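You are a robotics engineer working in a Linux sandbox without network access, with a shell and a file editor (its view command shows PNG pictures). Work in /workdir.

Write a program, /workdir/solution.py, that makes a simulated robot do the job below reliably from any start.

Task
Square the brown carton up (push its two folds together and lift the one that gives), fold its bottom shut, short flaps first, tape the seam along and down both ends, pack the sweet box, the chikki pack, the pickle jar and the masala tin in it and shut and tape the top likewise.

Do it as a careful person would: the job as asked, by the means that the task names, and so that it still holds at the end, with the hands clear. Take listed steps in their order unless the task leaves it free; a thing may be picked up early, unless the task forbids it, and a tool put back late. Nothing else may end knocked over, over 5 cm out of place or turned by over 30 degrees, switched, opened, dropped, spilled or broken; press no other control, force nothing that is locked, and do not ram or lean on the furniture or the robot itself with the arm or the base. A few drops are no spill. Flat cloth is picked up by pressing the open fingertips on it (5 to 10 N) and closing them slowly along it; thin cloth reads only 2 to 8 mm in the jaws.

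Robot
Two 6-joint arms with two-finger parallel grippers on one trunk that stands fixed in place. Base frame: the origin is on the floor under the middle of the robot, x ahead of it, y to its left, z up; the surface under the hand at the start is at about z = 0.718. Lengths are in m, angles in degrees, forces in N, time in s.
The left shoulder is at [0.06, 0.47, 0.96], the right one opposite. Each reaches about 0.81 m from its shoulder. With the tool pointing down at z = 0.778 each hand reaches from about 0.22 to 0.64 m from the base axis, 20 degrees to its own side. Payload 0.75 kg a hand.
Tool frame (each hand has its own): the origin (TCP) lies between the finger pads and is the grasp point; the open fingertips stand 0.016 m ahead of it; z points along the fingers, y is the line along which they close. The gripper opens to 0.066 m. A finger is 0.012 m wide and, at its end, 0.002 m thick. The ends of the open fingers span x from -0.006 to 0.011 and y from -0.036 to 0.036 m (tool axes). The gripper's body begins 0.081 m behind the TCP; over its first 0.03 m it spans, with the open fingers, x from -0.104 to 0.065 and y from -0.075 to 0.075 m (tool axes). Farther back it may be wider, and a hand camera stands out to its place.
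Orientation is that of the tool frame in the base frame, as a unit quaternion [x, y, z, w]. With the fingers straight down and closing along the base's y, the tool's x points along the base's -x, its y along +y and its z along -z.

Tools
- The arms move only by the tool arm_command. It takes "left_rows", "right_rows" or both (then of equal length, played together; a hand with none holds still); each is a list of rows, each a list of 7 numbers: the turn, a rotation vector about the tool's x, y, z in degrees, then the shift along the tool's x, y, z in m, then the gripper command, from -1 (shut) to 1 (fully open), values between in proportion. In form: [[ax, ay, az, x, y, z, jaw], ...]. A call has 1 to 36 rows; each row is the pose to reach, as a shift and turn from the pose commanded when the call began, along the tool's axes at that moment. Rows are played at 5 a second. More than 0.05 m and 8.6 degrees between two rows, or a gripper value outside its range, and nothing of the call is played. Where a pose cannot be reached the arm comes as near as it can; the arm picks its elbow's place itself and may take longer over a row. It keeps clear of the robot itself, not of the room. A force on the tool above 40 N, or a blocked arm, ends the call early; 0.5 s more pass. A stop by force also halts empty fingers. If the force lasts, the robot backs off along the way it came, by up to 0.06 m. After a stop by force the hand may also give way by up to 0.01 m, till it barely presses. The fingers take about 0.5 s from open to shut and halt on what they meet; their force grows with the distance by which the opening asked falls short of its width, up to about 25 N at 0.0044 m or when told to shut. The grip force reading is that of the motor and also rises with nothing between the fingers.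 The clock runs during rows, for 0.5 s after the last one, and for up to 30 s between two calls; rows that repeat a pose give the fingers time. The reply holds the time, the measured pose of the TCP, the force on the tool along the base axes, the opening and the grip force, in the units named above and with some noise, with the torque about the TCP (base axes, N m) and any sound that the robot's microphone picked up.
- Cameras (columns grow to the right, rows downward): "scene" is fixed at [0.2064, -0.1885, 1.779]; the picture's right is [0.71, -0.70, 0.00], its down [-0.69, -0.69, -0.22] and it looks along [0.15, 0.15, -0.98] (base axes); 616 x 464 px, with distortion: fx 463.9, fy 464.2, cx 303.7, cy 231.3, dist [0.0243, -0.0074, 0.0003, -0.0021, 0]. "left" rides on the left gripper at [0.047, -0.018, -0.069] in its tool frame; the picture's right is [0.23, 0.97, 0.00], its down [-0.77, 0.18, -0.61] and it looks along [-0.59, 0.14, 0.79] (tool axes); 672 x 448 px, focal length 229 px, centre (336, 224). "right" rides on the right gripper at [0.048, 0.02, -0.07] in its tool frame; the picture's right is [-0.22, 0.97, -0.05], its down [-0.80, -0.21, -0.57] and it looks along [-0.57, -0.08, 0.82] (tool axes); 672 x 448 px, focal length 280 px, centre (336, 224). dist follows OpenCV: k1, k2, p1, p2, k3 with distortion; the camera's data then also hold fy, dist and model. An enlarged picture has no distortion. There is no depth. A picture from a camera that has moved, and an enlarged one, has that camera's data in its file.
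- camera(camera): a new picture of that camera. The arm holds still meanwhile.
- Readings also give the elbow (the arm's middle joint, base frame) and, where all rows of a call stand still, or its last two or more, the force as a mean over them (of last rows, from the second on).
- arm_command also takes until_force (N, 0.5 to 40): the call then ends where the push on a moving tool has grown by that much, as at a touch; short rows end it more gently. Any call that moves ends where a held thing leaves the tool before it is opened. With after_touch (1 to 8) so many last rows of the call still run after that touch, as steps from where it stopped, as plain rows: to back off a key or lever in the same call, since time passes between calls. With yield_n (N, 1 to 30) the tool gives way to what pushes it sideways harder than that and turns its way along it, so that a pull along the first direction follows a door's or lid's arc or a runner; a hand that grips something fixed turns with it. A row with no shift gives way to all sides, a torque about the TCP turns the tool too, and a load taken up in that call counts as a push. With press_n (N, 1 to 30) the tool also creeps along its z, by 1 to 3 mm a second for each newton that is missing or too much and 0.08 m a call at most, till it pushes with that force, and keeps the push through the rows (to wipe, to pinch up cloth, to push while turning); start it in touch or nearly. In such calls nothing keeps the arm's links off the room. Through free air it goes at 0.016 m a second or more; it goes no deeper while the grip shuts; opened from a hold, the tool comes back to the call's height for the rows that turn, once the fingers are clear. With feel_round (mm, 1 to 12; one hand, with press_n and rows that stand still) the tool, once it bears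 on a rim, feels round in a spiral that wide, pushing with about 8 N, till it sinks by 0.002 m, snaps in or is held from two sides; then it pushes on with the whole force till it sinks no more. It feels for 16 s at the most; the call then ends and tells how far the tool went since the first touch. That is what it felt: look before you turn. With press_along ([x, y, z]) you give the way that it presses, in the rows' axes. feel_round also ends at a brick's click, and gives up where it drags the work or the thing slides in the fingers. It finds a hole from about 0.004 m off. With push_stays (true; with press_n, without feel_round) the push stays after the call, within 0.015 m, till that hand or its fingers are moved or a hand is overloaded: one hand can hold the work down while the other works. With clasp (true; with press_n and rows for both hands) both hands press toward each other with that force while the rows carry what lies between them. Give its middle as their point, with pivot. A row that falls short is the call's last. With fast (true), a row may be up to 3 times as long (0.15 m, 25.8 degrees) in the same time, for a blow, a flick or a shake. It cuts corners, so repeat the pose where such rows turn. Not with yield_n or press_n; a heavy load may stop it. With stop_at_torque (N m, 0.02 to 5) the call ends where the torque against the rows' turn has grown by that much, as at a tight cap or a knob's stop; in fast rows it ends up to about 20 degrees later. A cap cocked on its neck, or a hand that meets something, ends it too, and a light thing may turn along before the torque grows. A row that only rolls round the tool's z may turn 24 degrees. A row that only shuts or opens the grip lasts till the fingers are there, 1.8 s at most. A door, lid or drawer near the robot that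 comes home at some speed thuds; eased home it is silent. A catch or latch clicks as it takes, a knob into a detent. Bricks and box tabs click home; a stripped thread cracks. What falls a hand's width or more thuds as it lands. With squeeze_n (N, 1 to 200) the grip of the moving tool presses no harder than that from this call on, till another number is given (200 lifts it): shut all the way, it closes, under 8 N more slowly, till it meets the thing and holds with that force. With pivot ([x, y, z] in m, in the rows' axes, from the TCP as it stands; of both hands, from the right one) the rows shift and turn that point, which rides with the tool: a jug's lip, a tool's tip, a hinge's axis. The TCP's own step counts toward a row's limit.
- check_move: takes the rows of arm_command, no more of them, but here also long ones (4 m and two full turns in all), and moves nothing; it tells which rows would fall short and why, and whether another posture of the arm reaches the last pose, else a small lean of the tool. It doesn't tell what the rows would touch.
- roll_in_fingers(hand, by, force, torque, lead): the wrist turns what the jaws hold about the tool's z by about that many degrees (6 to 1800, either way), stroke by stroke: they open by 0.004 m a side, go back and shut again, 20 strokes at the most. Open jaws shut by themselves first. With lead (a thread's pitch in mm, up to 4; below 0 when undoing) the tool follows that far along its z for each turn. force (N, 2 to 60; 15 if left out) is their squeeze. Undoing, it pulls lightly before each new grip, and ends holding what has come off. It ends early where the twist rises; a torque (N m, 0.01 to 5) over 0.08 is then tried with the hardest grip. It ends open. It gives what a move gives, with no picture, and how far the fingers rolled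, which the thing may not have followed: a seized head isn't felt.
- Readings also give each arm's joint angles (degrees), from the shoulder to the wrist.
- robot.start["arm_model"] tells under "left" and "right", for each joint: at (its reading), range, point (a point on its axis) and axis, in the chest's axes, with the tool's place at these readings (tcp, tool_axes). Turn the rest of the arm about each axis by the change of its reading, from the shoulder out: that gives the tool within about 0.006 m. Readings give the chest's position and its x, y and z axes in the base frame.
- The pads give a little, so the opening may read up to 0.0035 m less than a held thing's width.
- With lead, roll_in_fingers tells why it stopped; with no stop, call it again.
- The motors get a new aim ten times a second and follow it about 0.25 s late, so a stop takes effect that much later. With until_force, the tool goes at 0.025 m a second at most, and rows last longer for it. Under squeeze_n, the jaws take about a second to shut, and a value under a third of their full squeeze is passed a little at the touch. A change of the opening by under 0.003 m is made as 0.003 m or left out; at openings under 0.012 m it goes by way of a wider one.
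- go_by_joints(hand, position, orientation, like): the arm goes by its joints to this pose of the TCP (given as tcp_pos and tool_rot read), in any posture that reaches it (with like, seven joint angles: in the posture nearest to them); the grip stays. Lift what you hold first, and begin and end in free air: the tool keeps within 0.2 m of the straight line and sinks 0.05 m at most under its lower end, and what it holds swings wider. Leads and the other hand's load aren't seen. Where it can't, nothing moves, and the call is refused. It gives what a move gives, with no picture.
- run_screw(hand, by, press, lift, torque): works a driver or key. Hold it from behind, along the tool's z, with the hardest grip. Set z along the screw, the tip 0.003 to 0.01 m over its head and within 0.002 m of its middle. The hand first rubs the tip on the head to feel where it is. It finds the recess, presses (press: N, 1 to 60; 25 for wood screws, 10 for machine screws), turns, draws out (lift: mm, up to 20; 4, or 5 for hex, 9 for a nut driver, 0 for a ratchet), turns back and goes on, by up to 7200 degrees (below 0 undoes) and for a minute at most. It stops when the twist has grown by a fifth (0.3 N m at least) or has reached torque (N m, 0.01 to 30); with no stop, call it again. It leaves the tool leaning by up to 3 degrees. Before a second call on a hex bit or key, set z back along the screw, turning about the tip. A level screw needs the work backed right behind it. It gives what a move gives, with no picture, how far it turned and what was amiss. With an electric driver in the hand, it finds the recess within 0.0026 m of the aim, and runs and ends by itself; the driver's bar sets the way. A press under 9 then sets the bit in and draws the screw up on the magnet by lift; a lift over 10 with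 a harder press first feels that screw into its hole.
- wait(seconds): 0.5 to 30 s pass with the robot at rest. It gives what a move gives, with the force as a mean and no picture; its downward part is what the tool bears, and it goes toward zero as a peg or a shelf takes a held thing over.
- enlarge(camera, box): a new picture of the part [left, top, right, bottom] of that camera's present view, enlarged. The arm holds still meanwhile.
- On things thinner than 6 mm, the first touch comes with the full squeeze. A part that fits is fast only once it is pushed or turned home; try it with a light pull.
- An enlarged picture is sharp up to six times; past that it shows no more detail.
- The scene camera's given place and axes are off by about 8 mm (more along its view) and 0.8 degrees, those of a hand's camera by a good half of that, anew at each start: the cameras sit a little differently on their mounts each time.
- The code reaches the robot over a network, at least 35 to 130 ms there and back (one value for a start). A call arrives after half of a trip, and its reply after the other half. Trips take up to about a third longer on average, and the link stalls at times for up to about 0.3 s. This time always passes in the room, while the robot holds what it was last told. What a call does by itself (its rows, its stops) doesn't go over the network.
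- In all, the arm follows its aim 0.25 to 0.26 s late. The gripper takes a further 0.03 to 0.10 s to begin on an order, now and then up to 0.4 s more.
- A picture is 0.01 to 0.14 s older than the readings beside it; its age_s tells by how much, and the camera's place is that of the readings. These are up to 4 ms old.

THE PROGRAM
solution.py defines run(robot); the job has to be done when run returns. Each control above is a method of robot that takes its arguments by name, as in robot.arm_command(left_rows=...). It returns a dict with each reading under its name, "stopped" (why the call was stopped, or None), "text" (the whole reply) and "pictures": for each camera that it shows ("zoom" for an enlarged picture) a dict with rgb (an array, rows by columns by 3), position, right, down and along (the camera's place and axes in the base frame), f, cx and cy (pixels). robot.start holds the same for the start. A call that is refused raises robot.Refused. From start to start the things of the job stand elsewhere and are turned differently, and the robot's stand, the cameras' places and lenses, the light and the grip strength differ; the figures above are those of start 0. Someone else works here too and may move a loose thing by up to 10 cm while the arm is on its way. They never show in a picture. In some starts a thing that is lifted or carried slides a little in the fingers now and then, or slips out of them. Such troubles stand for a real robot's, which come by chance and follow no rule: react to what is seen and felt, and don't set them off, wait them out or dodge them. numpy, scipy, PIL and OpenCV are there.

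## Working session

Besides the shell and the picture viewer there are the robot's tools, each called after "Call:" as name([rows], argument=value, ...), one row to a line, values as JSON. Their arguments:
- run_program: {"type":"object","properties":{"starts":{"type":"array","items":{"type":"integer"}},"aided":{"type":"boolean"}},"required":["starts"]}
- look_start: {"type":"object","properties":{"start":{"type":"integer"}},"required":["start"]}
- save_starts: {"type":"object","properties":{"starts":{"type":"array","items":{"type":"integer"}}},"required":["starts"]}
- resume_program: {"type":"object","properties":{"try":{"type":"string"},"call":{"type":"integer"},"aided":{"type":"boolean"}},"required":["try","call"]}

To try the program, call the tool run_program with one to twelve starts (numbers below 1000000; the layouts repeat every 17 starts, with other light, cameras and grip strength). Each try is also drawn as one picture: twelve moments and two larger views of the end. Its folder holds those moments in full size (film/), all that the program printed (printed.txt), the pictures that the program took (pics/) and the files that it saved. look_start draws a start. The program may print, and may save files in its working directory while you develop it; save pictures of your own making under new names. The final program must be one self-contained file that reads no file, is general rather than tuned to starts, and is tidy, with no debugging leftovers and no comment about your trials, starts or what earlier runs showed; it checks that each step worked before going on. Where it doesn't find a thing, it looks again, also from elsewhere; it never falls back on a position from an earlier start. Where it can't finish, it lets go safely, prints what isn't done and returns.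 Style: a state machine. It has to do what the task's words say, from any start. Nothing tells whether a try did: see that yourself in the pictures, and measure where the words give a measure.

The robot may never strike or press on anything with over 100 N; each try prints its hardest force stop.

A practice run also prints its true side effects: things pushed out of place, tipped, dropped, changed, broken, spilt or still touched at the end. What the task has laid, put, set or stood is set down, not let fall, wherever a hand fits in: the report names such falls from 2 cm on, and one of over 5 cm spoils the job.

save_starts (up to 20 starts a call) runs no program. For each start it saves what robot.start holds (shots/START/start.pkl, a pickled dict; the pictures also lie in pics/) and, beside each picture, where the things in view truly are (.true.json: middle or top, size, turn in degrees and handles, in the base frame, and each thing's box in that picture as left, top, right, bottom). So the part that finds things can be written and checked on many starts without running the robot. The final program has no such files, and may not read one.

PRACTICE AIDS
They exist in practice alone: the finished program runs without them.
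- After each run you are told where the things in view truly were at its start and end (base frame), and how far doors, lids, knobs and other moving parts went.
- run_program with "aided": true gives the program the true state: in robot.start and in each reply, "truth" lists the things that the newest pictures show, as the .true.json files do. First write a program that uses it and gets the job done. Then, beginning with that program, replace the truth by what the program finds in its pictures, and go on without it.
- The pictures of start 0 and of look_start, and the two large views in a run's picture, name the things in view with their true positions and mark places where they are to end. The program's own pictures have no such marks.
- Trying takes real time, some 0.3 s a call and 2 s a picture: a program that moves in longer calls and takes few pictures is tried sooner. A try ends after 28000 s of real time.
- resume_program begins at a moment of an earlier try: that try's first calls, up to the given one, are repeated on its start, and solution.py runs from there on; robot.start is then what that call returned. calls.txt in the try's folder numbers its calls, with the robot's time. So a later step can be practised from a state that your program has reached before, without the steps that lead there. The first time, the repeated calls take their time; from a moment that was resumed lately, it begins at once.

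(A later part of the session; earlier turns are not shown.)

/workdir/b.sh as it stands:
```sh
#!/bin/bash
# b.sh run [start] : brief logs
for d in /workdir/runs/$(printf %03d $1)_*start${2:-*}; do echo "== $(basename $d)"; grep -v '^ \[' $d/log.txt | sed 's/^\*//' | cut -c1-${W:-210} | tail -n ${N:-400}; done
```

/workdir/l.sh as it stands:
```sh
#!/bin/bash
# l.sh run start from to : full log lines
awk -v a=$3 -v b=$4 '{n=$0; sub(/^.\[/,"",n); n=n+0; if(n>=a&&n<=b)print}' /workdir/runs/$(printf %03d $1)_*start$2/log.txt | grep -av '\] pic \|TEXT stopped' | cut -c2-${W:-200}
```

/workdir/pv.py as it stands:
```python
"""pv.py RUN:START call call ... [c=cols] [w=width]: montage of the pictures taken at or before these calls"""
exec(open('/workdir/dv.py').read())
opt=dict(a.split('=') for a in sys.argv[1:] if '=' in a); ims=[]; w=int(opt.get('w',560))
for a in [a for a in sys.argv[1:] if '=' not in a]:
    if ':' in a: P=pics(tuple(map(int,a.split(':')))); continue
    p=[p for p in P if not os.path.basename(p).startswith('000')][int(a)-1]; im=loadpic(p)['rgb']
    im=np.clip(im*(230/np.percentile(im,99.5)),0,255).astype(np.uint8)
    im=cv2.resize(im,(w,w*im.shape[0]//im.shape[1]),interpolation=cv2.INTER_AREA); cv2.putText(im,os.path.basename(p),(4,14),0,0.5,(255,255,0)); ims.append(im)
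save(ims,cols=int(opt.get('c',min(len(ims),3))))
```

Call:
run_program(starts=[103,105,106,112,116,117], aided=true)

```text
start 103: the program ran to its end; ended at 1310 s after 767 calls; force stops 0; side effects: none; picture: runs/069_start103/film.png
truly, at the start (base frame, m): brown carton middle [0.385, -0.137, 0.714], turned -73.0 degrees; sweet box middle [0.473, 0.232, 0.731], turned -130.0 degrees; brown carton inside top [0.337, -0.151, 0.791], turned -73.0 degrees; chikki pack middle [0.352, 0.102, 0.726], turned 86.0 degrees; pickle jar middle [0.338, 0.236, 0.741], turned 166.0 degrees; masala tin middle [0.51, 0.071, 0.734], turned -53.0 degrees; brown carton left bottom flap middle [0.288, -0.129, 0.721], turned to 0.0 degrees (shut 90.0, open 0.0); brown carton left wall middle [0.374, -0.103, 0.721], turned to 2.0 degrees (shut 90.0, open 0.0); brown carton front bottom flap middle [0.295, -0.164, 0.714], turned to 0.0 degrees (shut 90.0, open 0.0); brown carton left top flap middle [0.46, -0.077, 0.721], turned to 0.0 degrees (shut 90.0, open 0.0); brown carton back bottom flap middle [0.339, -0.307, 0.723], turned to 0.0 degrees (shut 90.0, open 0.0); brown carton back wall middle [0.428, -0.28, 0.723], turned to 178.0 degrees (shut 90.0, open 0.0); brown carton front top flap middle [0.474, -0.109, 0.714], turned to 0.0 degrees (shut 90.0, open 0.0); brown carton back top flap middle [0.518, -0.252, 0.723], turned to 0.0 degrees (shut 90.0, open 0.0)
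truly, at the end (base frame, m): brown carton middle [0.377, -0.153, 0.77], turned 158.0 degrees; red tape gun middle [0.523, -0.465, 0.742], turned 28.0 degrees
truly, parts that move: brown carton left bottom flap turns from 90 (shut) to 0 (open) degrees: 0 at the start, 0 to 172 on the way, 89.7 at the end; brown carton left wall turns from 90 (shut) to 0 (open) degrees: 2 at the start, 2 to 135 on the way, 87.5 at the end; brown carton front bottom flap turns from 90 (shut) to 0 (open) degrees: 0 at the start, -7 to 90.5 on the way, 90 at the end; brown carton left top flap turns from 90 (shut) to 0 (open) degrees: 0 at the start, -1.3 to 172 on the way, 102 at the end; brown carton back bottom flap turns from 90 (shut) to 0 (open) degrees: 0 at the start, -7.4 to 90.5 on the way, 90.1 at the end; brown carton back wall turns from 90 (shut) to 0 (open) degrees: 178 at the start, 45 to 178 on the way, 92.5 at the end; brown carton front top flap turns from 90 (shut) to 0 (open) degrees: 0 at the start, -153 to 90.6 on the way, 90.6 at the end; brown carton back top flap turns from 90 (shut) to 0 (open) degrees: 0 at the start, -151.9 to 90.6 on the way, 90.6 at the end

start 105: the program ran to its end; ended at 298 s after 159 calls; force stops 3, the hardest at 49 N; side effects: none; picture: runs/069_start105/film.png
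truly, at the start (base frame, m): brown carton middle [0.3, -0.236, 0.719], turned -107.0 degrees; sweet box middle [0.39, 0.087, 0.735], turned 22.0 degrees; brown carton inside top [0.253, -0.221, 0.796], turned -107.0 degrees; chikki pack middle [0.502, 0.004, 0.73], turned -170.0 degrees; pickle jar middle [0.365, 0.273, 0.746], turned 153.0 degrees; masala tin middle [0.415, -0.011, 0.741], turned 92.0 degrees; brown carton back top flap middle [0.345, -0.407, 0.728], turned to 0.0 degrees (shut 90.0, open 0.0); brown carton front top flap middle [0.389, -0.264, 0.719], turned to 0.0 degrees (shut 90.0, open 0.0); brown carton back wall middle [0.255, -0.379, 0.728], turned to 178.0 degrees (shut 90.0, open 0.0); brown carton left top flap middle [0.396, -0.229, 0.726], turned to 0.0 degrees (shut 90.0, open 0.0); red tape gun middle [0.34, -0.58, 0.746], turned 1.0 degrees; brown carton left wall middle [0.31, -0.202, 0.726], turned to 2.0 degrees (shut 90.0, open 0.0); brown carton back bottom flap middle [0.166, -0.351, 0.728], turned to 0.0 degrees (shut 90.0, open 0.0); leaflet middle [0.7, -0.212, 0.85], turned -100.0 degrees; brown carton left bottom flap middle [0.224, -0.176, 0.726], turned to 0.0 degrees (shut 90.0, open 0.0); brown carton front bottom flap middle [0.21, -0.208, 0.719], turned to 0.0 degrees (shut 90.0, open 0.0)
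truly, at the end (base frame, m): brown carton middle [0.3, -0.236, 0.719], turned -108.0 degrees; sweet box middle [0.557, 0.214, 0.735], turned 90.0 degrees; brown carton inside top [0.253, -0.221, 0.796], turned -108.0 degrees; chikki pack middle [0.486, 0.304, 0.73], turned -151.0 degrees; pickle jar middle [0.365, 0.273, 0.746], turned 153.0 degrees; masala tin middle [0.642, 0.286, 0.741], turned 129.0 degrees; brown carton back wall middle [0.255, -0.379, 0.728], turned to 178.0 degrees (shut 90.0, open 0.0); brown carton left wall middle [0.311, -0.203, 0.726], turned to 2.0 degrees (shut 90.0, open 0.0); brown carton left bottom flap middle [0.225, -0.176, 0.726], turned to 0.0 degrees (shut 90.0, open 0.0); brown carton back top flap middle [0.345, -0.408, 0.728], turned to 0.0 degrees (shut 90.0, open 0.0); brown carton back bottom flap middle [0.166, -0.351, 0.728], turned to 0.0 degrees (shut 90.0, open 0.0); brown carton front bottom flap middle [0.211, -0.208, 0.719], turned to 0.0 degrees (shut 90.0, open 0.0); brown carton left top flap middle [0.397, -0.23, 0.726], turned to 0.0 degrees (shut 90.0, open 0.0); brown carton front top flap middle [0.39, -0.265, 0.719], turned to -0.0 degrees (shut 90.0, open 0.0); red tape gun middle [0.349, -0.619, 0.746], turned 21.0 degrees; leaflet middle [0.7, -0.212, 0.85], turned -100.0 degrees
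truly, parts that move: brown carton back top flap turns from 90 (shut) to 0 (open) degrees: 0 at the start, 0 to 0 on the way, 0 at the end; brown carton front top flap turns from 90 (shut) to 0 (open) degrees: 0 at the start, 0 to 0 on the way, -0 at the end; brown carton back wall turns from 90 (shut) to 0 (open) degrees: 178 at the start, 178 to 178 on the way, 178 at the end; brown carton left top flap turns from 90 (shut) to 0 (open) degrees: 0 at the start, 0 to 0 on the way, 0 at the end; brown carton left wall turns from 90 (shut) to 0 (open) degrees: 2 at the start, 2 to 2 on the way, 2 at the end; brown carton back bottom flap turns from 90 (shut) to 0 (open) degrees: 0 at the start, 0 to 0 on the way, 0 at the end; brown carton left bottom flap turns from 90 (shut) to 0 (open) degrees: 0 at the start, 0 to 0 on the way, 0 at the end; brown carton front bottom flap turns from 90 (shut) to 0 (open) degrees: 0 at the start, 0 to 0 on the way, 0 at the end

start 106: the program ran to its end; ended at 1288 s after 781 calls; force stops 0; side effects: none; picture: runs/069_start106/film.png
truly, at the start (base frame, m): brown carton middle [0.377, -0.106, 0.727], turned -77.0 degrees; sweet box middle [0.362, 0.311, 0.744], turned 5.0 degrees; brown carton inside top [0.329, -0.117, 0.804], turned -77.0 degrees; chikki pack middle [0.6, 0.039, 0.74], turned -174.0 degrees; pickle jar middle [0.492, 0.088, 0.753], turned -27.0 degrees; masala tin middle [0.369, 0.166, 0.748], turned 18.0 degrees; brown carton left wall middle [0.369, -0.072, 0.734], turned to 2.0 degrees (shut 90.0, open 0.0); brown carton left top flap middle [0.457, -0.051, 0.734], turned to 0.0 degrees (shut 90.0, open 0.0); brown carton front top flap middle [0.469, -0.084, 0.727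], turned to 0.0 degrees (shut 90.0, open 0.0); brown carton back wall middle [0.412, -0.252, 0.737], turned to 178.0 degrees (shut 90.0, open 0.0); brown carton left bottom flap middle [0.282, -0.093, 0.734], turned to 0.0 degrees (shut 90.0, open 0.0); brown carton front bottom flap middle [0.286, -0.128, 0.727], turned to 0.0 degrees (shut 90.0, open 0.0); brown carton back top flap middle [0.503, -0.23, 0.737], turned to 0.0 degrees (shut 90.0, open 0.0); brown carton back bottom flap middle [0.321, -0.273, 0.737], turned to 0.0 degrees (shut 90.0, open 0.0); red tape gun middle [0.398, -0.477, 0.755], turned 2.0 degrees; leaflet middle [0.812, -0.123, 0.858], turned -91.0 degrees
truly, at the end (base frame, m): brown carton middle [0.375, -0.151, 0.783], turned 159.0 degrees; red tape gun middle [0.399, -0.479, 0.755], turned 2.0 degrees
truly, parts that move: brown carton left wall turns from 90 (shut) to 0 (open) degrees: 2 at the start, 2 to 135 on the way, 87.4 at the end; brown carton left top flap turns from 90 (shut) to 0 (open) degrees: 0 at the start, -6.3 to 172 on the way, 102 at the end; brown carton front top flap turns from 90 (shut) to 0 (open) degrees: 0 at the start, -149.7 to 90.6 on the way, 90.5 at the end; brown carton back wall turns from 90 (shut) to 0 (open) degrees: 178 at the start, 45 to 178 on the way, 92.6 at the end; brown carton left bottom flap turns from 90 (shut) to 0 (open) degrees: 0 at the start, 0 to 172 on the way, 89.9 at the end; brown carton front bottom flap turns from 90 (shut) to 0 (open) degrees: 0 at the start, -6.1 to 90.5 on the way, 90 at the end; brown carton back top flap turns from 90 (shut) to 0 (open) degrees: 0 at the start, -152 to 90.7 on the way, 90.6 at the end; brown carton back bottom flap turns from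 90 (shut) to 0 (open) degrees: 0 at the start, -6.5 to 90.5 on the way, 90.1 at the end

start 112: the program ran to its end; ended at 503 s after 300 calls; force stops 0; side effects: none; picture: runs/069_start112/film.png
truly, at the start (base frame, m): sweet box middle [0.659, 0.233, 0.744], turned 91.0 degrees; brown carton inside top [0.474, -0.138, 0.804], turned -139.0 degrees; chikki pack middle [0.377, 0.261, 0.74], turned -86.0 degrees; pickle jar middle [0.557, 0.279, 0.754], turned -74.0 degrees; masala tin middle [0.445, 0.037, 0.747], turned -119.0 degrees; brown carton back bottom flap middle [0.332, -0.203, 0.736], turned to 0.0 degrees (shut 90.0, open 0.0); brown carton back wall middle [0.393, -0.274, 0.736], turned to 178.0 degrees (shut 90.0, open 0.0); brown carton right bottom flap middle [0.308, -0.229, 0.73], turned to -0.0 degrees (shut 90.0, open 0.0); brown carton front bottom flap middle [0.445, -0.105, 0.727], turned to 0.0 degrees (shut 90.0, open 0.0); brown carton left bottom flap middle [0.474, -0.085, 0.734], turned to 0.0 degrees (shut 90.0, open 0.0); brown carton back top flap middle [0.455, -0.345, 0.736], turned to 0.0 degrees (shut 90.0, open 0.0); brown carton left wall middle [0.533, -0.153, 0.734], turned to 2.0 degrees (shut 90.0, open 0.0); brown carton front top flap middle [0.568, -0.247, 0.727], turned to 0.0 degrees (shut 90.0, open 0.0); brown carton left top flap middle [0.592, -0.221, 0.734], turned to 0.0 degrees (shut 90.0, open 0.0); red tape gun middle [0.421, -0.465, 0.754], turned -15.0 degrees
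truly, at the end (base frame, m): brown carton middle [0.308, -0.038, 0.857], turned -90.0 degrees; sweet box middle [0.659, 0.233, 0.744], turned 91.0 degrees; brown carton inside top [0.385, -0.038, 0.907], turned -90.0 degrees; chikki pack middle [0.438, 0.306, 0.74], turned -180.0 degrees; pickle jar middle [0.557, 0.279, 0.754], turned -74.0 degrees; masala tin middle [0.562, 0.183, 0.747], turned -104.0 degrees; brown carton front bottom flap middle [0.308, -0.038, 0.951], turned to -0.7 degrees (shut 90.0, open 0.0); brown carton right bottom flap middle [0.386, -0.113, 0.905], turned to 95.4 degrees (shut 90.0, open 0.0); brown carton right wall middle [0.386, -0.151, 0.857], turned to 89.0 degrees (shut 90.0, open 0.0); brown carton left bottom flap middle [0.384, 0.035, 0.905], turned to 95.4 degrees (shut 90.0, open 0.0); brown carton left wall middle [0.384, 0.073, 0.857], turned to 89.0 degrees (shut 90.0, open 0.0); brown carton back bottom flap middle [0.463, -0.04, 0.951], turned to -1.4 degrees (shut 90.0, open 0.0); brown carton right top flap middle [0.386, -0.151, 0.767], turned to -0.0 degrees (shut 90.0, open 0.0); brown carton back wall middle [0.462, -0.04, 0.857], turned to 91.0 degrees (shut 90.0, open 0.0); brown carton left top flap middle [0.384, 0.073, 0.767], turned to 0.0 degrees (shut 90.0, open 0.0); brown carton front top flap middle [0.309, -0.038, 0.763], turned to 1.3 degrees (shut 90.0, open 0.0)
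truly, parts that move: brown carton back bottom flap turns from 90 (shut) to 0 (open) degrees: 0 at the start, -7.6 to 0 on the way, -1.4 at the end; brown carton back wall turns from 90 (shut) to 0 (open) degrees: 178 at the start, 45 to 178 on the way, 91 at the end; brown carton right bottom flap turns from 90 (shut) to 0 (open) degrees: -0 at the start, -0 to 172 on the way, 95.4 at the end; brown carton front bottom flap turns from 90 (shut) to 0 (open) degrees: 0 at the start, -6.4 to 0 on the way, -0.7 at the end; brown carton left bottom flap turns from 90 (shut) to 0 (open) degrees: 0 at the start, 0 to 172 on the way, 95.4 at the end; brown carton back top flap turns from 90 (shut) to 0 (open) degrees: 0 at the start, -0.4 to 0.1 on the way, -0.1 at the end; brown carton left wall turns from 90 (shut) to 0 (open) degrees: 2 at the start, 2 to 135 on the way, 89 at the end; brown carton front top flap turns from 90 (shut) to 0 (open) degrees: 0 at the start, -0.4 to 2.1 on the way, 1.3 at the end

start 116: the program ran to its end; ended at 1146 s after 710 calls; force stops 0; side effects: none; picture: runs/069_start116/film.png
truly, at the start (base frame, m): brown carton middle [0.339, -0.194, 0.722], turned -103.0 degrees; sweet box middle [0.593, 0.152, 0.739], turned 66.0 degrees; brown carton inside top [0.29, -0.183, 0.799], turned -103.0 degrees; chikki pack middle [0.435, 0.111, 0.734], turned -143.0 degrees; pickle jar middle [0.603, -0.162, 0.75], turned 111.0 degrees; masala tin middle [0.501, -0.078, 0.744], turned 128.0 degrees; brown carton back wall middle [0.304, -0.34, 0.731], turned to 178.0 degrees (shut 90.0, open 0.0); brown carton back top flap middle [0.396, -0.362, 0.731], turned to 0.0 degrees (shut 90.0, open 0.0); brown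 carton front top flap middle [0.43, -0.216, 0.722], turned to 0.0 degrees (shut 90.0, open 0.0); brown carton left wall middle [0.347, -0.16, 0.729], turned to 2.0 degrees (shut 90.0, open 0.0); brown carton left top flap middle [0.434, -0.181, 0.729], turned to 0.0 degrees (shut 90.0, open 0.0); brown carton back bottom flap middle [0.213, -0.319, 0.731], turned to 0.0 degrees (shut 90.0, open 0.0); brown carton front bottom flap middle [0.247, -0.173, 0.722], turned to 0.0 degrees (shut 90.0, open 0.0); brown carton left bottom flap middle [0.259, -0.14, 0.729], turned to 0.0 degrees (shut 90.0, open 0.0)
truly, at the end (base frame, m): brown carton middle [0.36, -0.045, 0.778], turned 160.0 degrees; sweet box middle [0.593, 0.152, 0.739], turned 66.0 degrees; brown carton inside top [0.387, 0.027, 0.728], turned 160.0 degrees; chikki pack middle [0.552, 0.269, 0.734], turned 30.0 degrees; pickle jar middle [0.445, 0.235, 0.75], turned 167.0 degrees; masala tin middle [0.361, 0.223, 0.744], turned 140.0 degrees; brown carton front top flap middle [0.347, -0.079, 0.843], turned to -75.6 degrees (shut 90.0, open 0.0); brown carton right top flap middle [0.279, 0.067, 0.868], turned to 0.0 degrees (shut 90.0, open 0.0); brown carton left top flap middle [0.489, -0.01, 0.868], turned to -0.0 degrees (shut 90.0, open 0.0)
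truly, parts that move: brown carton back wall turns from 90 (shut) to 0 (open) degrees: 178 at the start, 45 to 178 on the way, 92.4 at the end; brown carton back top flap turns from 90 (shut) to 0 (open) degrees: 0 at the start, -153.1 to 2.5 on the way, -79 at the end; brown carton front top flap turns from 90 (shut) to 0 (open) degrees: 0 at the start, -146.8 to 3.1 on the way, -75.6 at the end; brown carton left wall turns from 90 (shut) to 0 (open) degrees: 2 at the start, 2 to 135 on the way, 87.6 at the end; brown carton left top flap turns from 90 (shut) to 0 (open) degrees: 0 at the start, 0 to 0 on the way, -0 at the end; brown carton back bottom flap turns from 90 (shut) to 0 (open) degrees: 0 at the start, -7.3 to 90.5 on the way, 90.4 at the end; brown carton front bottom flap turns from 90 (shut) to 0 (open) degrees: 0 at the start, -6.4 to 90.5 on the way, 90.2 at the end; brown carton left bottom flap turns from 90 (shut) to 0 (open) degrees: 0 at the start, 0 to 172 on the way, 91 at the end

start 117: the program ran to its end; ended at 414 s after 200 calls; force stops 3, the hardest at 42 N; side effects: none; picture: runs/069_start117/film.png
truly, at the start (base frame, m): brown carton middle [0.335, -0.193, 0.727], turned -95.0 degrees; sweet box middle [0.401, 0.081, 0.744], turned -108.0 degrees; brown carton inside top [0.286, -0.189, 0.804], turned -95.0 degrees; chikki pack middle [0.55, 0.261, 0.74], turned -111.0 degrees; pickle jar middle [0.592, 0.032, 0.756], turned 100.0 degrees; masala tin middle [0.318, 0.06, 0.747], turned 114.0 degrees; brown carton left wall middle [0.339, -0.158, 0.734], turned to 2.0 degrees (shut 90.0, open 0.0); brown carton back wall middle [0.322, -0.342, 0.736], turned to 178.0 degrees (shut 90.0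, open 0.0); brown carton front top flap middle [0.429, -0.201, 0.727], turned to 0.0 degrees (shut 90.0, open 0.0); brown carton left top flap middle [0.428, -0.166, 0.734], turned to 0.0 degrees (shut 90.0, open 0.0); brown carton back top flap middle [0.416, -0.351, 0.736], turned to 0.0 degrees (shut 90.0, open 0.0); brown carton front bottom flap middle [0.242, -0.185, 0.727], turned to 0.0 degrees (shut 90.0, open 0.0); brown carton left bottom flap middle [0.249, -0.15, 0.734], turned to 0.0 degrees (shut 90.0, open 0.0); brown carton back bottom flap middle [0.229, -0.334, 0.736], turned to 0.0 degrees (shut 90.0, open 0.0); brown carton right wall middle [0.319, -0.378, 0.73], turned to 2.0 degrees (shut 90.0, open 0.0); brown carton right top flap middle [0.409, -0.385, 0.73], turned to -0.0 degrees (shut 90.0, open 0.0)
truly, at the end (base frame, m): brown carton middle [0.339, -0.187, 0.727], turned -94.0 degrees; sweet box middle [0.364, 0.276, 0.744], turned 59.0 degrees; brown carton inside top [0.289, -0.183, 0.804], turned -94.0 degrees; chikki pack middle [0.55, 0.261, 0.74], turned -111.0 degrees; pickle jar middle [0.482, 0.35, 0.756], turned 124.0 degrees; masala tin middle [0.311, 0.349, 0.747], turned 145.0 degrees; brown carton right wall middle [0.326, -0.371, 0.73], turned to 2.0 degrees (shut 90.0, open 0.0); brown carton back wall middle [0.328, -0.336, 0.736], turned to 178.0 degrees (shut 90.0, open 0.0); brown carton left wall middle [0.341, -0.152, 0.734], turned to 2.0 degrees (shut 90.0, open 0.0); brown carton right top flap middle [0.415, -0.378, 0.73], turned to 0.0 degrees (shut 90.0, open 0.0); brown carton back top flap middle [0.422, -0.343, 0.736], turned to 0.0 degrees (shut 90.0, open 0.0); brown carton right bottom flap middle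 [0.236, -0.365, 0.73], turned to 0.0 degrees (shut 90.0, open 0.0); brown carton back bottom flap middle [0.235, -0.329, 0.736], turned to 0.0 degrees (shut 90.0, open 0.0); brown carton left top flap middle [0.431, -0.158, 0.734], turned to 0.0 degrees (shut 90.0, open 0.0); brown carton left bottom flap middle [0.252, -0.145, 0.734], turned to 0.0 degrees (shut 90.0, open 0.0); brown carton front top flap middle [0.432, -0.193, 0.727], turned to -0.0 degrees (shut 90.0, open 0.0)
truly, parts that move: brown carton left wall turns from 90 (shut) to 0 (open) degrees: 2 at the start, 2 to 2 on the way, 2 at the end; brown carton back wall turns from 90 (shut) to 0 (open) degrees: 178 at the start, 178 to 178 on the way, 178 at the end; brown carton front top flap turns from 90 (shut) to 0 (open) degrees: 0 at the start, 0 to 0 on the way, -0 at the end; brown carton left top flap turns from 90 (shut) to 0 (open) degrees: 0 at the start, 0 to 0 on the way, 0 at the end; brown carton back top flap turns from 90 (shut) to 0 (open) degrees: 0 at the start, 0 to 0 on the way, 0 at the end; brown carton front bottom flap turns from 90 (shut) to 0 (open) degrees: 0 at the start, 0 to 0 on the way, -0 at the end; brown carton left bottom flap turns from 90 (shut) to 0 (open) degrees: 0 at the start, 0 to 0 on the way, 0 at the end; brown carton back bottom flap turns from 90 (shut) to 0 (open) degrees: 0 at the start, 0 to 0 on the way, 0 at the end
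```

```bash
cd /workdir; W=230 ./b.sh 69 | grep -a '==\|!!\|undone\|REFUSED\|Error\|HEARD\|TEXT\| tape p'
```

```text
== 069_start103
[73] !! clear_table: the chikki pack has been moved ['clear_table:1582', 'make_room:1577', 'move_aside:1379', 'take:1260', 'reach_for:1243', 'look:1234']
[436] HEARD snap
[453]   tape p112 [101  99 100 101 103 104 104 101 101 100 100]
[455]   tape p115 [132 119 118]
[458]   tape p116 [18 17 19]
[728] HEARD snap
[744]   tape p184 [100  99 103 103 102 101 100 101 102  99 100]
[746]   tape p187 [84 74 65]
[749]   tape p188 [24 22 21]
[767] undone 0
== 069_start105
[126] !! slide_flat: a move was stopped: stopped in row 7 (right hand): the force on the tool passed its limit at 49 N ['slide_flat:1611', 'move:658', 'play:631']
[142] !! slide_flat: a move was stopped: stopped in row 7 (right hand): the force on the tool passed its limit at 48 N ['slide_flat:1611', 'move:658', 'play:631']
[156] !! slide_flat: a move was stopped: stopped in row 7 (right hand): the force on the tool passed its limit at 42 N ['slide_flat:1611', 'move:658', 'play:631']
[159] undone 8
== 069_start106
[399] HEARD snap
[415]   tape p104 [80 82 80 82 80 79 78 77 77 76 75]
[417]   tape p107 [94 93 93]
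[420]   tape p108 [23 17 14]
[484] !! pack: a move was stopped: stopped in row 1 (left hand): the held thing left the tool; the commanded pose is now the measured one ['pack:2003', 'travel:781', 'play:631']
[486] !! letting go: the sweet box has slipped out ['let_go:2046', 'set_down:1296', 'check_hold:1275']
[739] HEARD snap
[756]   tape p184 [79 79 79 76 82 77 78 77 79 77 76]
[758]   tape p187 [75 73 68]
[761]   tape p188 [21 18 21]
[781] undone 0
== 069_start112
[55] !! clear_table: the chikki pack has been moved ['clear_table:1582', 'make_room:1577', 'move_aside:1379', 'take:1260', 'reach_for:1243', 'look:1234']
[292] !! fold_longs: the left hand cannot reach its work ['fold_longs:1819', 'both:1509', 'approach:1498', 'travel:761']
[298] !! fold_longs: the left hand cannot reach its work ['fold_longs:1819', 'both:1509', 'approach:1498', 'travel:761']
[300] undone 7
== 069_start116
[444] HEARD snap
[460]   tape p107 [61 61 63 66 67 70 69 71 73 71 72]
[462]   tape p110 [-1  0 -1]
[465]   tape p111 [14 11 14]
[589] HEARD snap
[608]   tape p136 [60 62 63 64 67 69 70 72 71 71 73]
[610]   tape p139 [-1  0 -1]
[613]   tape p140 [10 11  9]
[690] !! pack: there is no way to move the sweet box aside ['pack:1993', 'move_aside:1382']
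[699] !! pack: there is no way to move the sweet box aside ['pack:1993', 'move_aside:1382']
[708] !! pack: there is no way to move the sweet box aside ['pack:1993', 'move_aside:1382']
[710] undone 7
== 069_start117
[163] !! slide_flat: a move was stopped: stopped in row 4 (right hand): the force on the tool passed its limit at 42 N ['slide_flat:1614', 'move:658', 'play:631']
[180] !! slide_flat: a move was stopped: stopped in row 4 (right hand): the force on the tool passed its limit at 40 N ['slide_flat:1614', 'move:658', 'play:631']
[197] !! slide_flat: a move was stopped: stopped in row 4 (right hand): the force on the tool passed its limit at 40 N ['slide_flat:1614', 'move:658', 'play:631']
[200] undone 8
```

View /workdir/runs/069_start106/film.png

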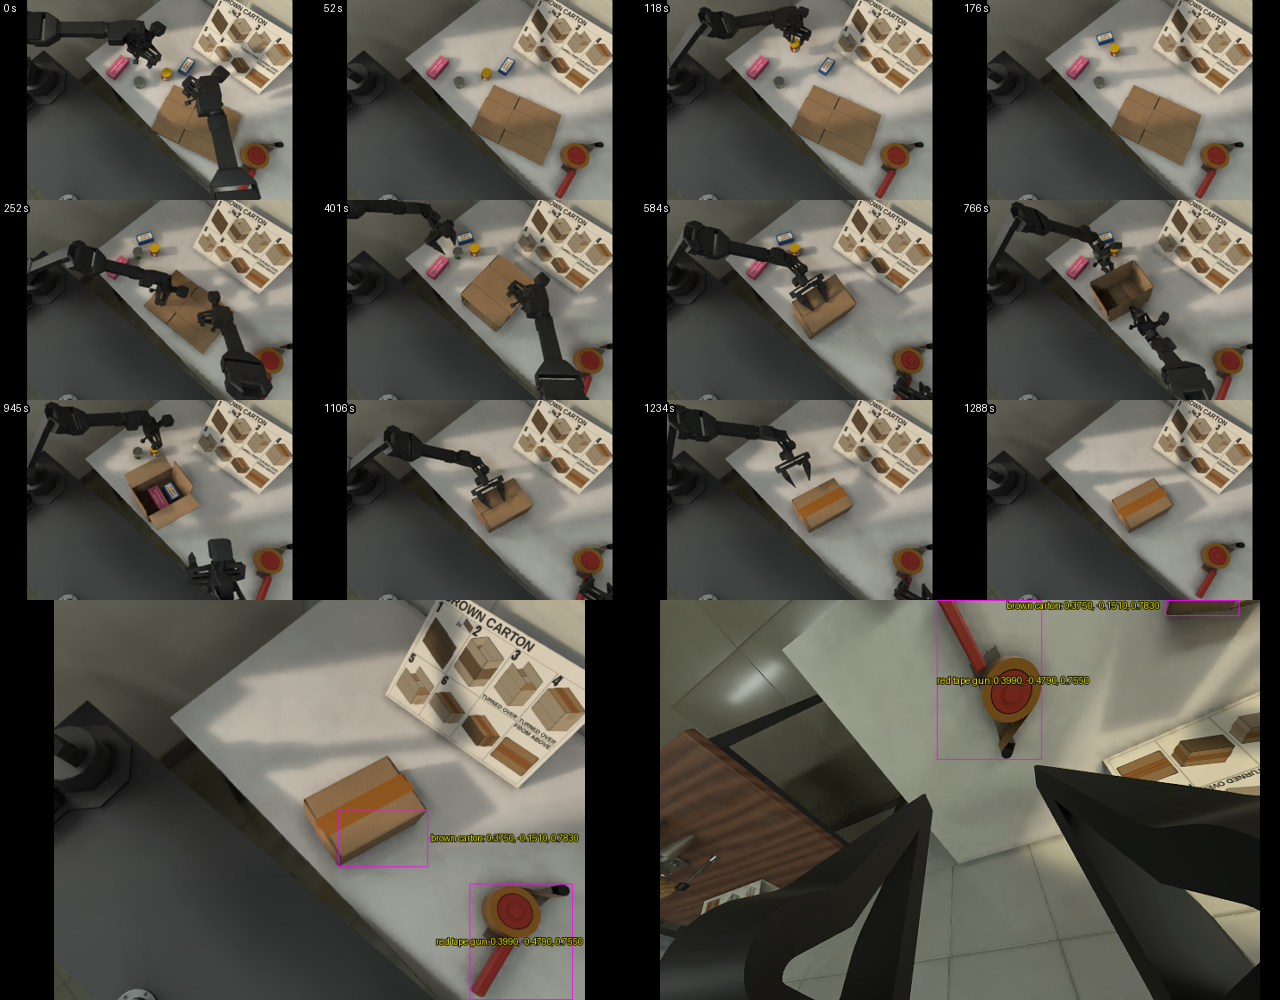

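```bash
cd /workdir; cat src/{kin,vis,arms,eyes,job,main}.py > fallback_solution.py; W=220 ./l.sh 69 106 474 512 | sed 's/C?\?(.*load/load/; s/ C?\?(.*//; s/|.*//' | cut -c1-150; W=130 ./l.sh 69 105 120 127;  W=130 ./l.sh 69 117 160 164
```

```text
[474] reach_for L(345 308 111)e(-1 -1 1)w66F(2 -0 6)
[475]   spot p125 sweet box (0 0 -0) 0
[476] reach_for L(374 314 61)e(-3 -0 -2)w66F(-10 4 3)
[477] reach_for L(376 314 63)e(-0 0 0)w66F(-10 4 2)
[478]   spot p126 sweet box (0 -0 -0) 0
[479] reach_for L(378 314 29)e(2 1 0)w66F(3 -2 5)
[480] reach_for L(378 314 18)e(2 0 0)w66F(4 -2 6)
[481] take L(378 314 17)e(1 0 -1)w53F(-1 -0 4)
[482] take L(376 315 48)e(0 1 0)w53F(-2 -0 -10) load(361 315 49) y5 t0
[483] take L(375 315 77)e(-1 1 -1)w54F(-2 -0 -8) load(365 313 23) y6 t5
[484] pack L(378 314 81)e(-0 0 0)w32F(2 -2 1) load(366 312 18) y9 t0
[484] !! pack: a move was stopped: stopped in row 1 (left hand): the held thing left the tool; the commanded pose is now the measured one ['pack:2003'
[486] set_down L(377 314 69)e(1 -0 2)w0F(4 -2 5) load(366 312 18) y9 t0
[486] !! letting go: the sweet box has slipped out ['let_go:2046', 'set_down:1296', 'check_hold:1275']
[487] release L(376 314 68)e(0 0 1)w66F(3 -1 6)
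[487] #25 pack t=842
[488] inspect L(245 255 343)e(1 1 -0)w66F(6 -7 5)
[491]   see8 p127 (382 32) [-20  88 -79   2 -77   0] s0.93 err(0 -0 0) max1 
[491]   in p127 sweet box (-111 253) true ('(-111 258 -96)', 0)
[492] seek L(366 526 398)e(-2 -0 -3)w66F(-9 -4 -10)
[493]   spot p130 sweet box (-0 -1 0) 0
[493]   spot p130 chikki pack (-0 -1 -0) 0
[493]   spot p130 pickle jar (1 -0 0) 27
[493]   spot p130 masala tin (0 -0 1) -18
[493]   reach sweet box left (366 311) tilt 0
[494] reach_for L(349 308 110)e(-0 -1 0)w66F(2 0 5)
[495]   spot p131 sweet box (-0 0 -0) 0
[496] reach_for L(376 314 62)e(-2 -0 -1)w66F(-9 4 3)
[497] reach_for L(379 315 63)e(0 0 0)w66F(-11 5 2)
[498]   spot p132 sweet box (-0 0 -0) 0
[499] reach_for L(381 314 29)e(2 0 1)w66F(3 -3 5)
[500] reach_for L(381 314 19)e(2 -0 1)w66F(2 -1 4)
[501] take L(380 314 17)e(1 0 -1)w53F(5 -2 6)
[502] take L(379 316 48)e(1 2 -0)w53F(-3 1 -10) load(365 315 48) y10 t0
[503] take L(379 316 76)e(0 2 -2)w53F(-2 2 -10) load(364 315 77) y10 t0
[504] pack L(386 60 167)e(-1 1 -1)w53F(-14 19 -4) load(391 72 167) y-110 t0
[505]   held p133 sweet box s0.98 (-1 0 -0) [-0.2 -0.2  0.1] err (-0 -0 -0) (-0 1 -0)
[506] pack L(369 22 145)e(-1 1 0)w53F(-13 21 -4) load(374 34 145) y-110 t0
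[507] pack L(370 21 146)e(-1 -1 1)w53F(-14 21 -4) load(375 33 146) y-110 t0
[508] pack L(369 20 60)e(1 -2 2)w53F(4 -4 3) load(374 33 60) y-110 t1
[509] pack L(370 22 59)e(1 -0 1)w53F(2 -3 2) load(375 35 59) y-110 t0
[510] pack L(369 22 25)e(1 -0 2)w53F(-2 4 4) load(374 35 25) y-110 t0
[511] release L(369 22 23)e(1 -0 -0)w61F(4 -4 5)
[512] pack L(368 24 52)e(-1 1 -1)w61F(-1 2 -8)
[120] approach L(283 -163 61)e(-1 -1 0)w66F(-8 22 4) C?(275 -308 726) y-107 t0  
[121] approach R(246 -424 60)e(1 -0 -0)w66F(3 2 7) C?(275 -308 726) y-107 t0  
[122] approach L(281 -162 57)e(-3 0 -4)w66F(1 -5 2) C?(275 -308 726) y-107 t0  
[123] approach L(284 -160 58)e(-0 2 -2)w66F(-7 22 2) C?(275 -308 726) y-107 t0  
[124] approach L(283 -163 63)e(-1 -0 2)w66F(7 -17 -6) C?(275 -308 726) y-107 t0  
[125]   see3 p40 (297 -237) [-106] s1.00 err(-1 -1 -4) max7 | 
[126] slide_flat L(283 -165 17)e(-0 0 0)w66F(5 -16 0) R(245 -425 17)e(-1 -0 1)w66F(2 1 10) C?(275 -308 728) y-107 t2  
[126] !! slide_flat: a move was stopped: stopped in row 7 (right hand): the force on the tool passed its limit at 49 N ['slide_fl
[127] let_go L(283 -165 17)e(-0 0 1)w66F(3 -9 -7) C?(275 -308 728) y-107 t2  
[160] approach R(320 -394 60)e(-0 -1 -0)w66F(4 2 6) C(328 -272 731) y-95 t0  
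[161]   see3 p60 (334 -199) [-95] s0.92 err(-0 -2 1) max3 | 
[162] slide_flat L(344 -134 17)e(0 -2 7)w66F(-7 17 9) R(319 -394 16)e(-1 -1 6)w66F(-6 -2 31) C(328 -272 732) y-95 t2  
[163] slide_flat L(345 -134 19)e(-0 0 0)w66F(-9 20 3) R(321 -393 16)e(-0 0 0)w66F(1 2 -1) C(329 -270 732) y-95 t2  
[163] !! slide_flat: a move was stopped: stopped in row 4 (right hand): the force on the tool passed its limit at 42 N ['slide_fl
[164] let_go L(345 -136 21)e(-0 -1 2)w66F(6 -12 -7) C(329 -270 732) y-95 t2  
```

```bash
cd /workdir && W=150 ./b.sh 69 | grep -a '==\|cal share\|gauge'; for s in 103 106 112 116; do grep -a '\] slide_flat' runs/069_start$s/log.txt | head -2 | cut -c1-130;  grep -a '\] square' runs/069_start$s/log.txt | sed -n 3,8p | cut -c1-130; done; grep -a 'spot' runs/069_start1{05,17}/log.txt | grep -a gun | cut -c10-100
```

```text
== 069_start103
[49]   cal share 0.97
[49]   gauge (2 4 2) 0.0
[206]   cal share 0.97
[206]   gauge (1 5 2) 0.1
== 069_start105
[43]   cal share 0.93
[43]   gauge (-2 -0 2) 0.1
== 069_start106
[43]   cal share 0.99
[43]   gauge (3 1 2) 0.1
[177]   cal share 0.99
[177]   gauge (2 2 1) 0.2
== 069_start112
[50]   cal share 0.94
[50]   gauge (-6 2 1) 0.2
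[176]   cal share 0.96
[176]   gauge (-6 2 0) 0.2
== 069_start116
[49]   cal share 0.96
[49]   gauge (-0 3 2) 0.4
[187]   cal share 0.97
[187]   gauge (-0 3 2) 0.2
== 069_start117
[46]   cal share 0.96
[46]   gauge (-1 -4 -1) -0.3
 [160] slide_flat L(367 -69 11)e(-1 -0 2)w66F(-13 22 8) R(446 -321 13)e(-1 -2 2)w66F(-10 -4 12) C?(409 -204 721) y-73 t0  
 [161] slide_flat L(431 33 11)e(-1 -2 1)w66F(13 -17 -4) R(436 -230 13)e(2 -4 3)w65F(-10 -12 13) C?(434 -131 721) y-89 t0  
 [218] square L(432 96 4)e(3 -1 0)w66F(15 -14 -8) C(431 -106 721) y-90 t0  
 [219] square L(429 97 4)e(0 0 1)w66F(16 -14 -6) C(431 -106 721) y-90 t0  
 [220] square L(427 89 4)e(-2 2 0)w66F(-14 14 4) R(432 -298 4)e(-1 0 -1)w66F(-11 -1 6) C(431 -106 721) y-90 t0  
 [221] square L(427 89 1)e(-2 2 -0)w66F(-12 11 12) C(431 -106 721) y-90 t0  
 [222] square L(427 88 1)e(-2 1 0)w66F(-12 16 9) R(432 -294 4)e(-1 4 3)w66F(-11 -2 12) C(431 -103 721) y-89 t0  
 [223] square L(427 86 1)e(-3 -1 0)w66F(-14 21 7) R(434 -294 4)e(1 3 3)w66F(-10 -7 8) C(430 -104 721) y-89 t0  
 [135] slide_flat L(329 -53 8)e(-0 -2 1)w66F(1 -0 5) R(432 -295 12)e(2 0 1)w66F(2 1 6) C?(398 -178 734) y-77 t0  
 [136] slide_flat L(391 30 10)e(-2 -5 2)w66F(11 -18 -2) R(435 -230 12)e(1 -4 1)w66F(-13 -13 13) C?(427 -125 734) y-90 t1  
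 [191] square L(430 88 2)e(-1 1 -1)w66F(-14 13 3) R(426 -298 5)e(1 0 0)w66F(-7 -0 6) C?(427 -124 733) y-91 t0  
 [192] square L(430 88 0)e(-1 1 -0)w65F(-16 17 10) C?(427 -124 733) y-91 t0  
 [193] square L(430 87 0)e(-1 1 -0)w65F(-11 16 10) R(427 -293 4)e(2 5 3)w66F(3 1 5) C?(427 -122 733) y-91 t0  
 [194] square L(431 86 0)e(-1 -1 -0)w66F(-15 23 8) R(427 -294 3)e(2 4 2)w66F(2 -5 5) C?(427 -122 733) y-91 t0  
 [195] square L(430 85 0)e(-1 -1 -0)w66F(-12 20 8) R(426 -294 9)e(1 3 0)w66F(11 -4 -12) C?(428 -123 735) y-91 t1  
 [196] square L(430 85 0)e(-1 -1 -0)w66F(-12 22 8) R(425 -294 19)e(0 2 -0)w66F(7 -7 -10) C?(427 -123 738) y-91 t2  
 [121] slide_flat R(450 -220 12)e(1 0 3)w66F(1 2 9) C?(443 -223 733) y-139 t0  
 [122] slide_flat R(443 -143 12)e(5 -5 3)w66F(-11 -14 13) C?(440 -170 733) y-140 t0  
 [188] square L(431 99 2)e(-1 0 -1)w66F(5 -4 4) C?(413 -125 732) y-91 t0  
 [189] square L(432 98 3)e(-1 -0 -0)w66F(-15 14 4) C?(413 -125 732) y-91 t0  
 [190] square L(432 88 3)e(-1 0 -0)w66F(-14 14 4) R(425 -296 5)e(-1 1 -0)w66F(-10 -1 6) C?(413 -125 732) y-91 t0  
 [191] square L(432 89 1)e(-0 0 0)w66F(-6 6 10) C?(413 -125 732) y-91 t0  
 [192] square L(432 88 1)e(-0 -0 0)w66F(-6 10 10) R(426 -292 4)e(0 4 3)w66F(0 1 6) C?(413 -124 732) y-91 t0  
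 [193] square L(432 86 1)e(-0 -2 0)w66F(-9 17 6) R(427 -293 4)e(0 3 3)w66F(-1 -6 6) C?(413 -125 732) y-91 t0  
 [141] slide_flat L(354 -129 14)e(-0 -1 4)w66F(-10 20 9) R(296 -384 12)e(-1 -0 2)w66F(-2 -1 16)  
 [142] slide_flat L(430 -8 14)e(-3 -4 4)w66F(9 -16 -3) R(431 -268 12)e(-2 -2 2)w66F(-13 -9 14)  
 [200] square L(426 57 -0)e(-1 1 -4)w66F(-8 8 3)  
 [201] square L(427 56 6)e(1 0 2)w66F(-2 2 -7)  
 [202] square L(427 46 6)e(-0 1 3)w66F(-15 17 3) R(430 -340 5)e(-1 -1 -0)w66F(-10 1 5)  
 [203] square L(426 48 -1)e(-1 2 -1)w65F(-8 10 9)  
 [204] square L(424 44 -0)e(-3 -2 -1)w66F(-9 12 4) R(432 -337 4)e(2 2 3)w66F(-9 -2 8)  
 [205] square L(424 44 -0)e(-3 -2 -1)w66F(-4 12 3) R(433 -337 4)e(2 2 3)w66F(-2 -7 7)  
start105/log.txt: [44]   spot p1 tape gun (-1 0 0) 0
start105/log.txt: [100]   spot p30 tape gun (-0 -2 0) 0
start105/log.txt: [103]   spot p32 tape gun (1 -2 0) 0
start105/log.txt: [111]   spot p34 tape gun (1 -1 0) 0
start117/log.txt: [54]   spot p1 tape gun (-1 -2 0) 0
```

```bash
cd /workdir && export OMP_NUM_THREADS=1 OPENBLAS_NUM_THREADS=1 && python3 pv.py 69:105 40 69:117 60 69:116 110 111 69:106 107 108
```

```text
(no output)
```

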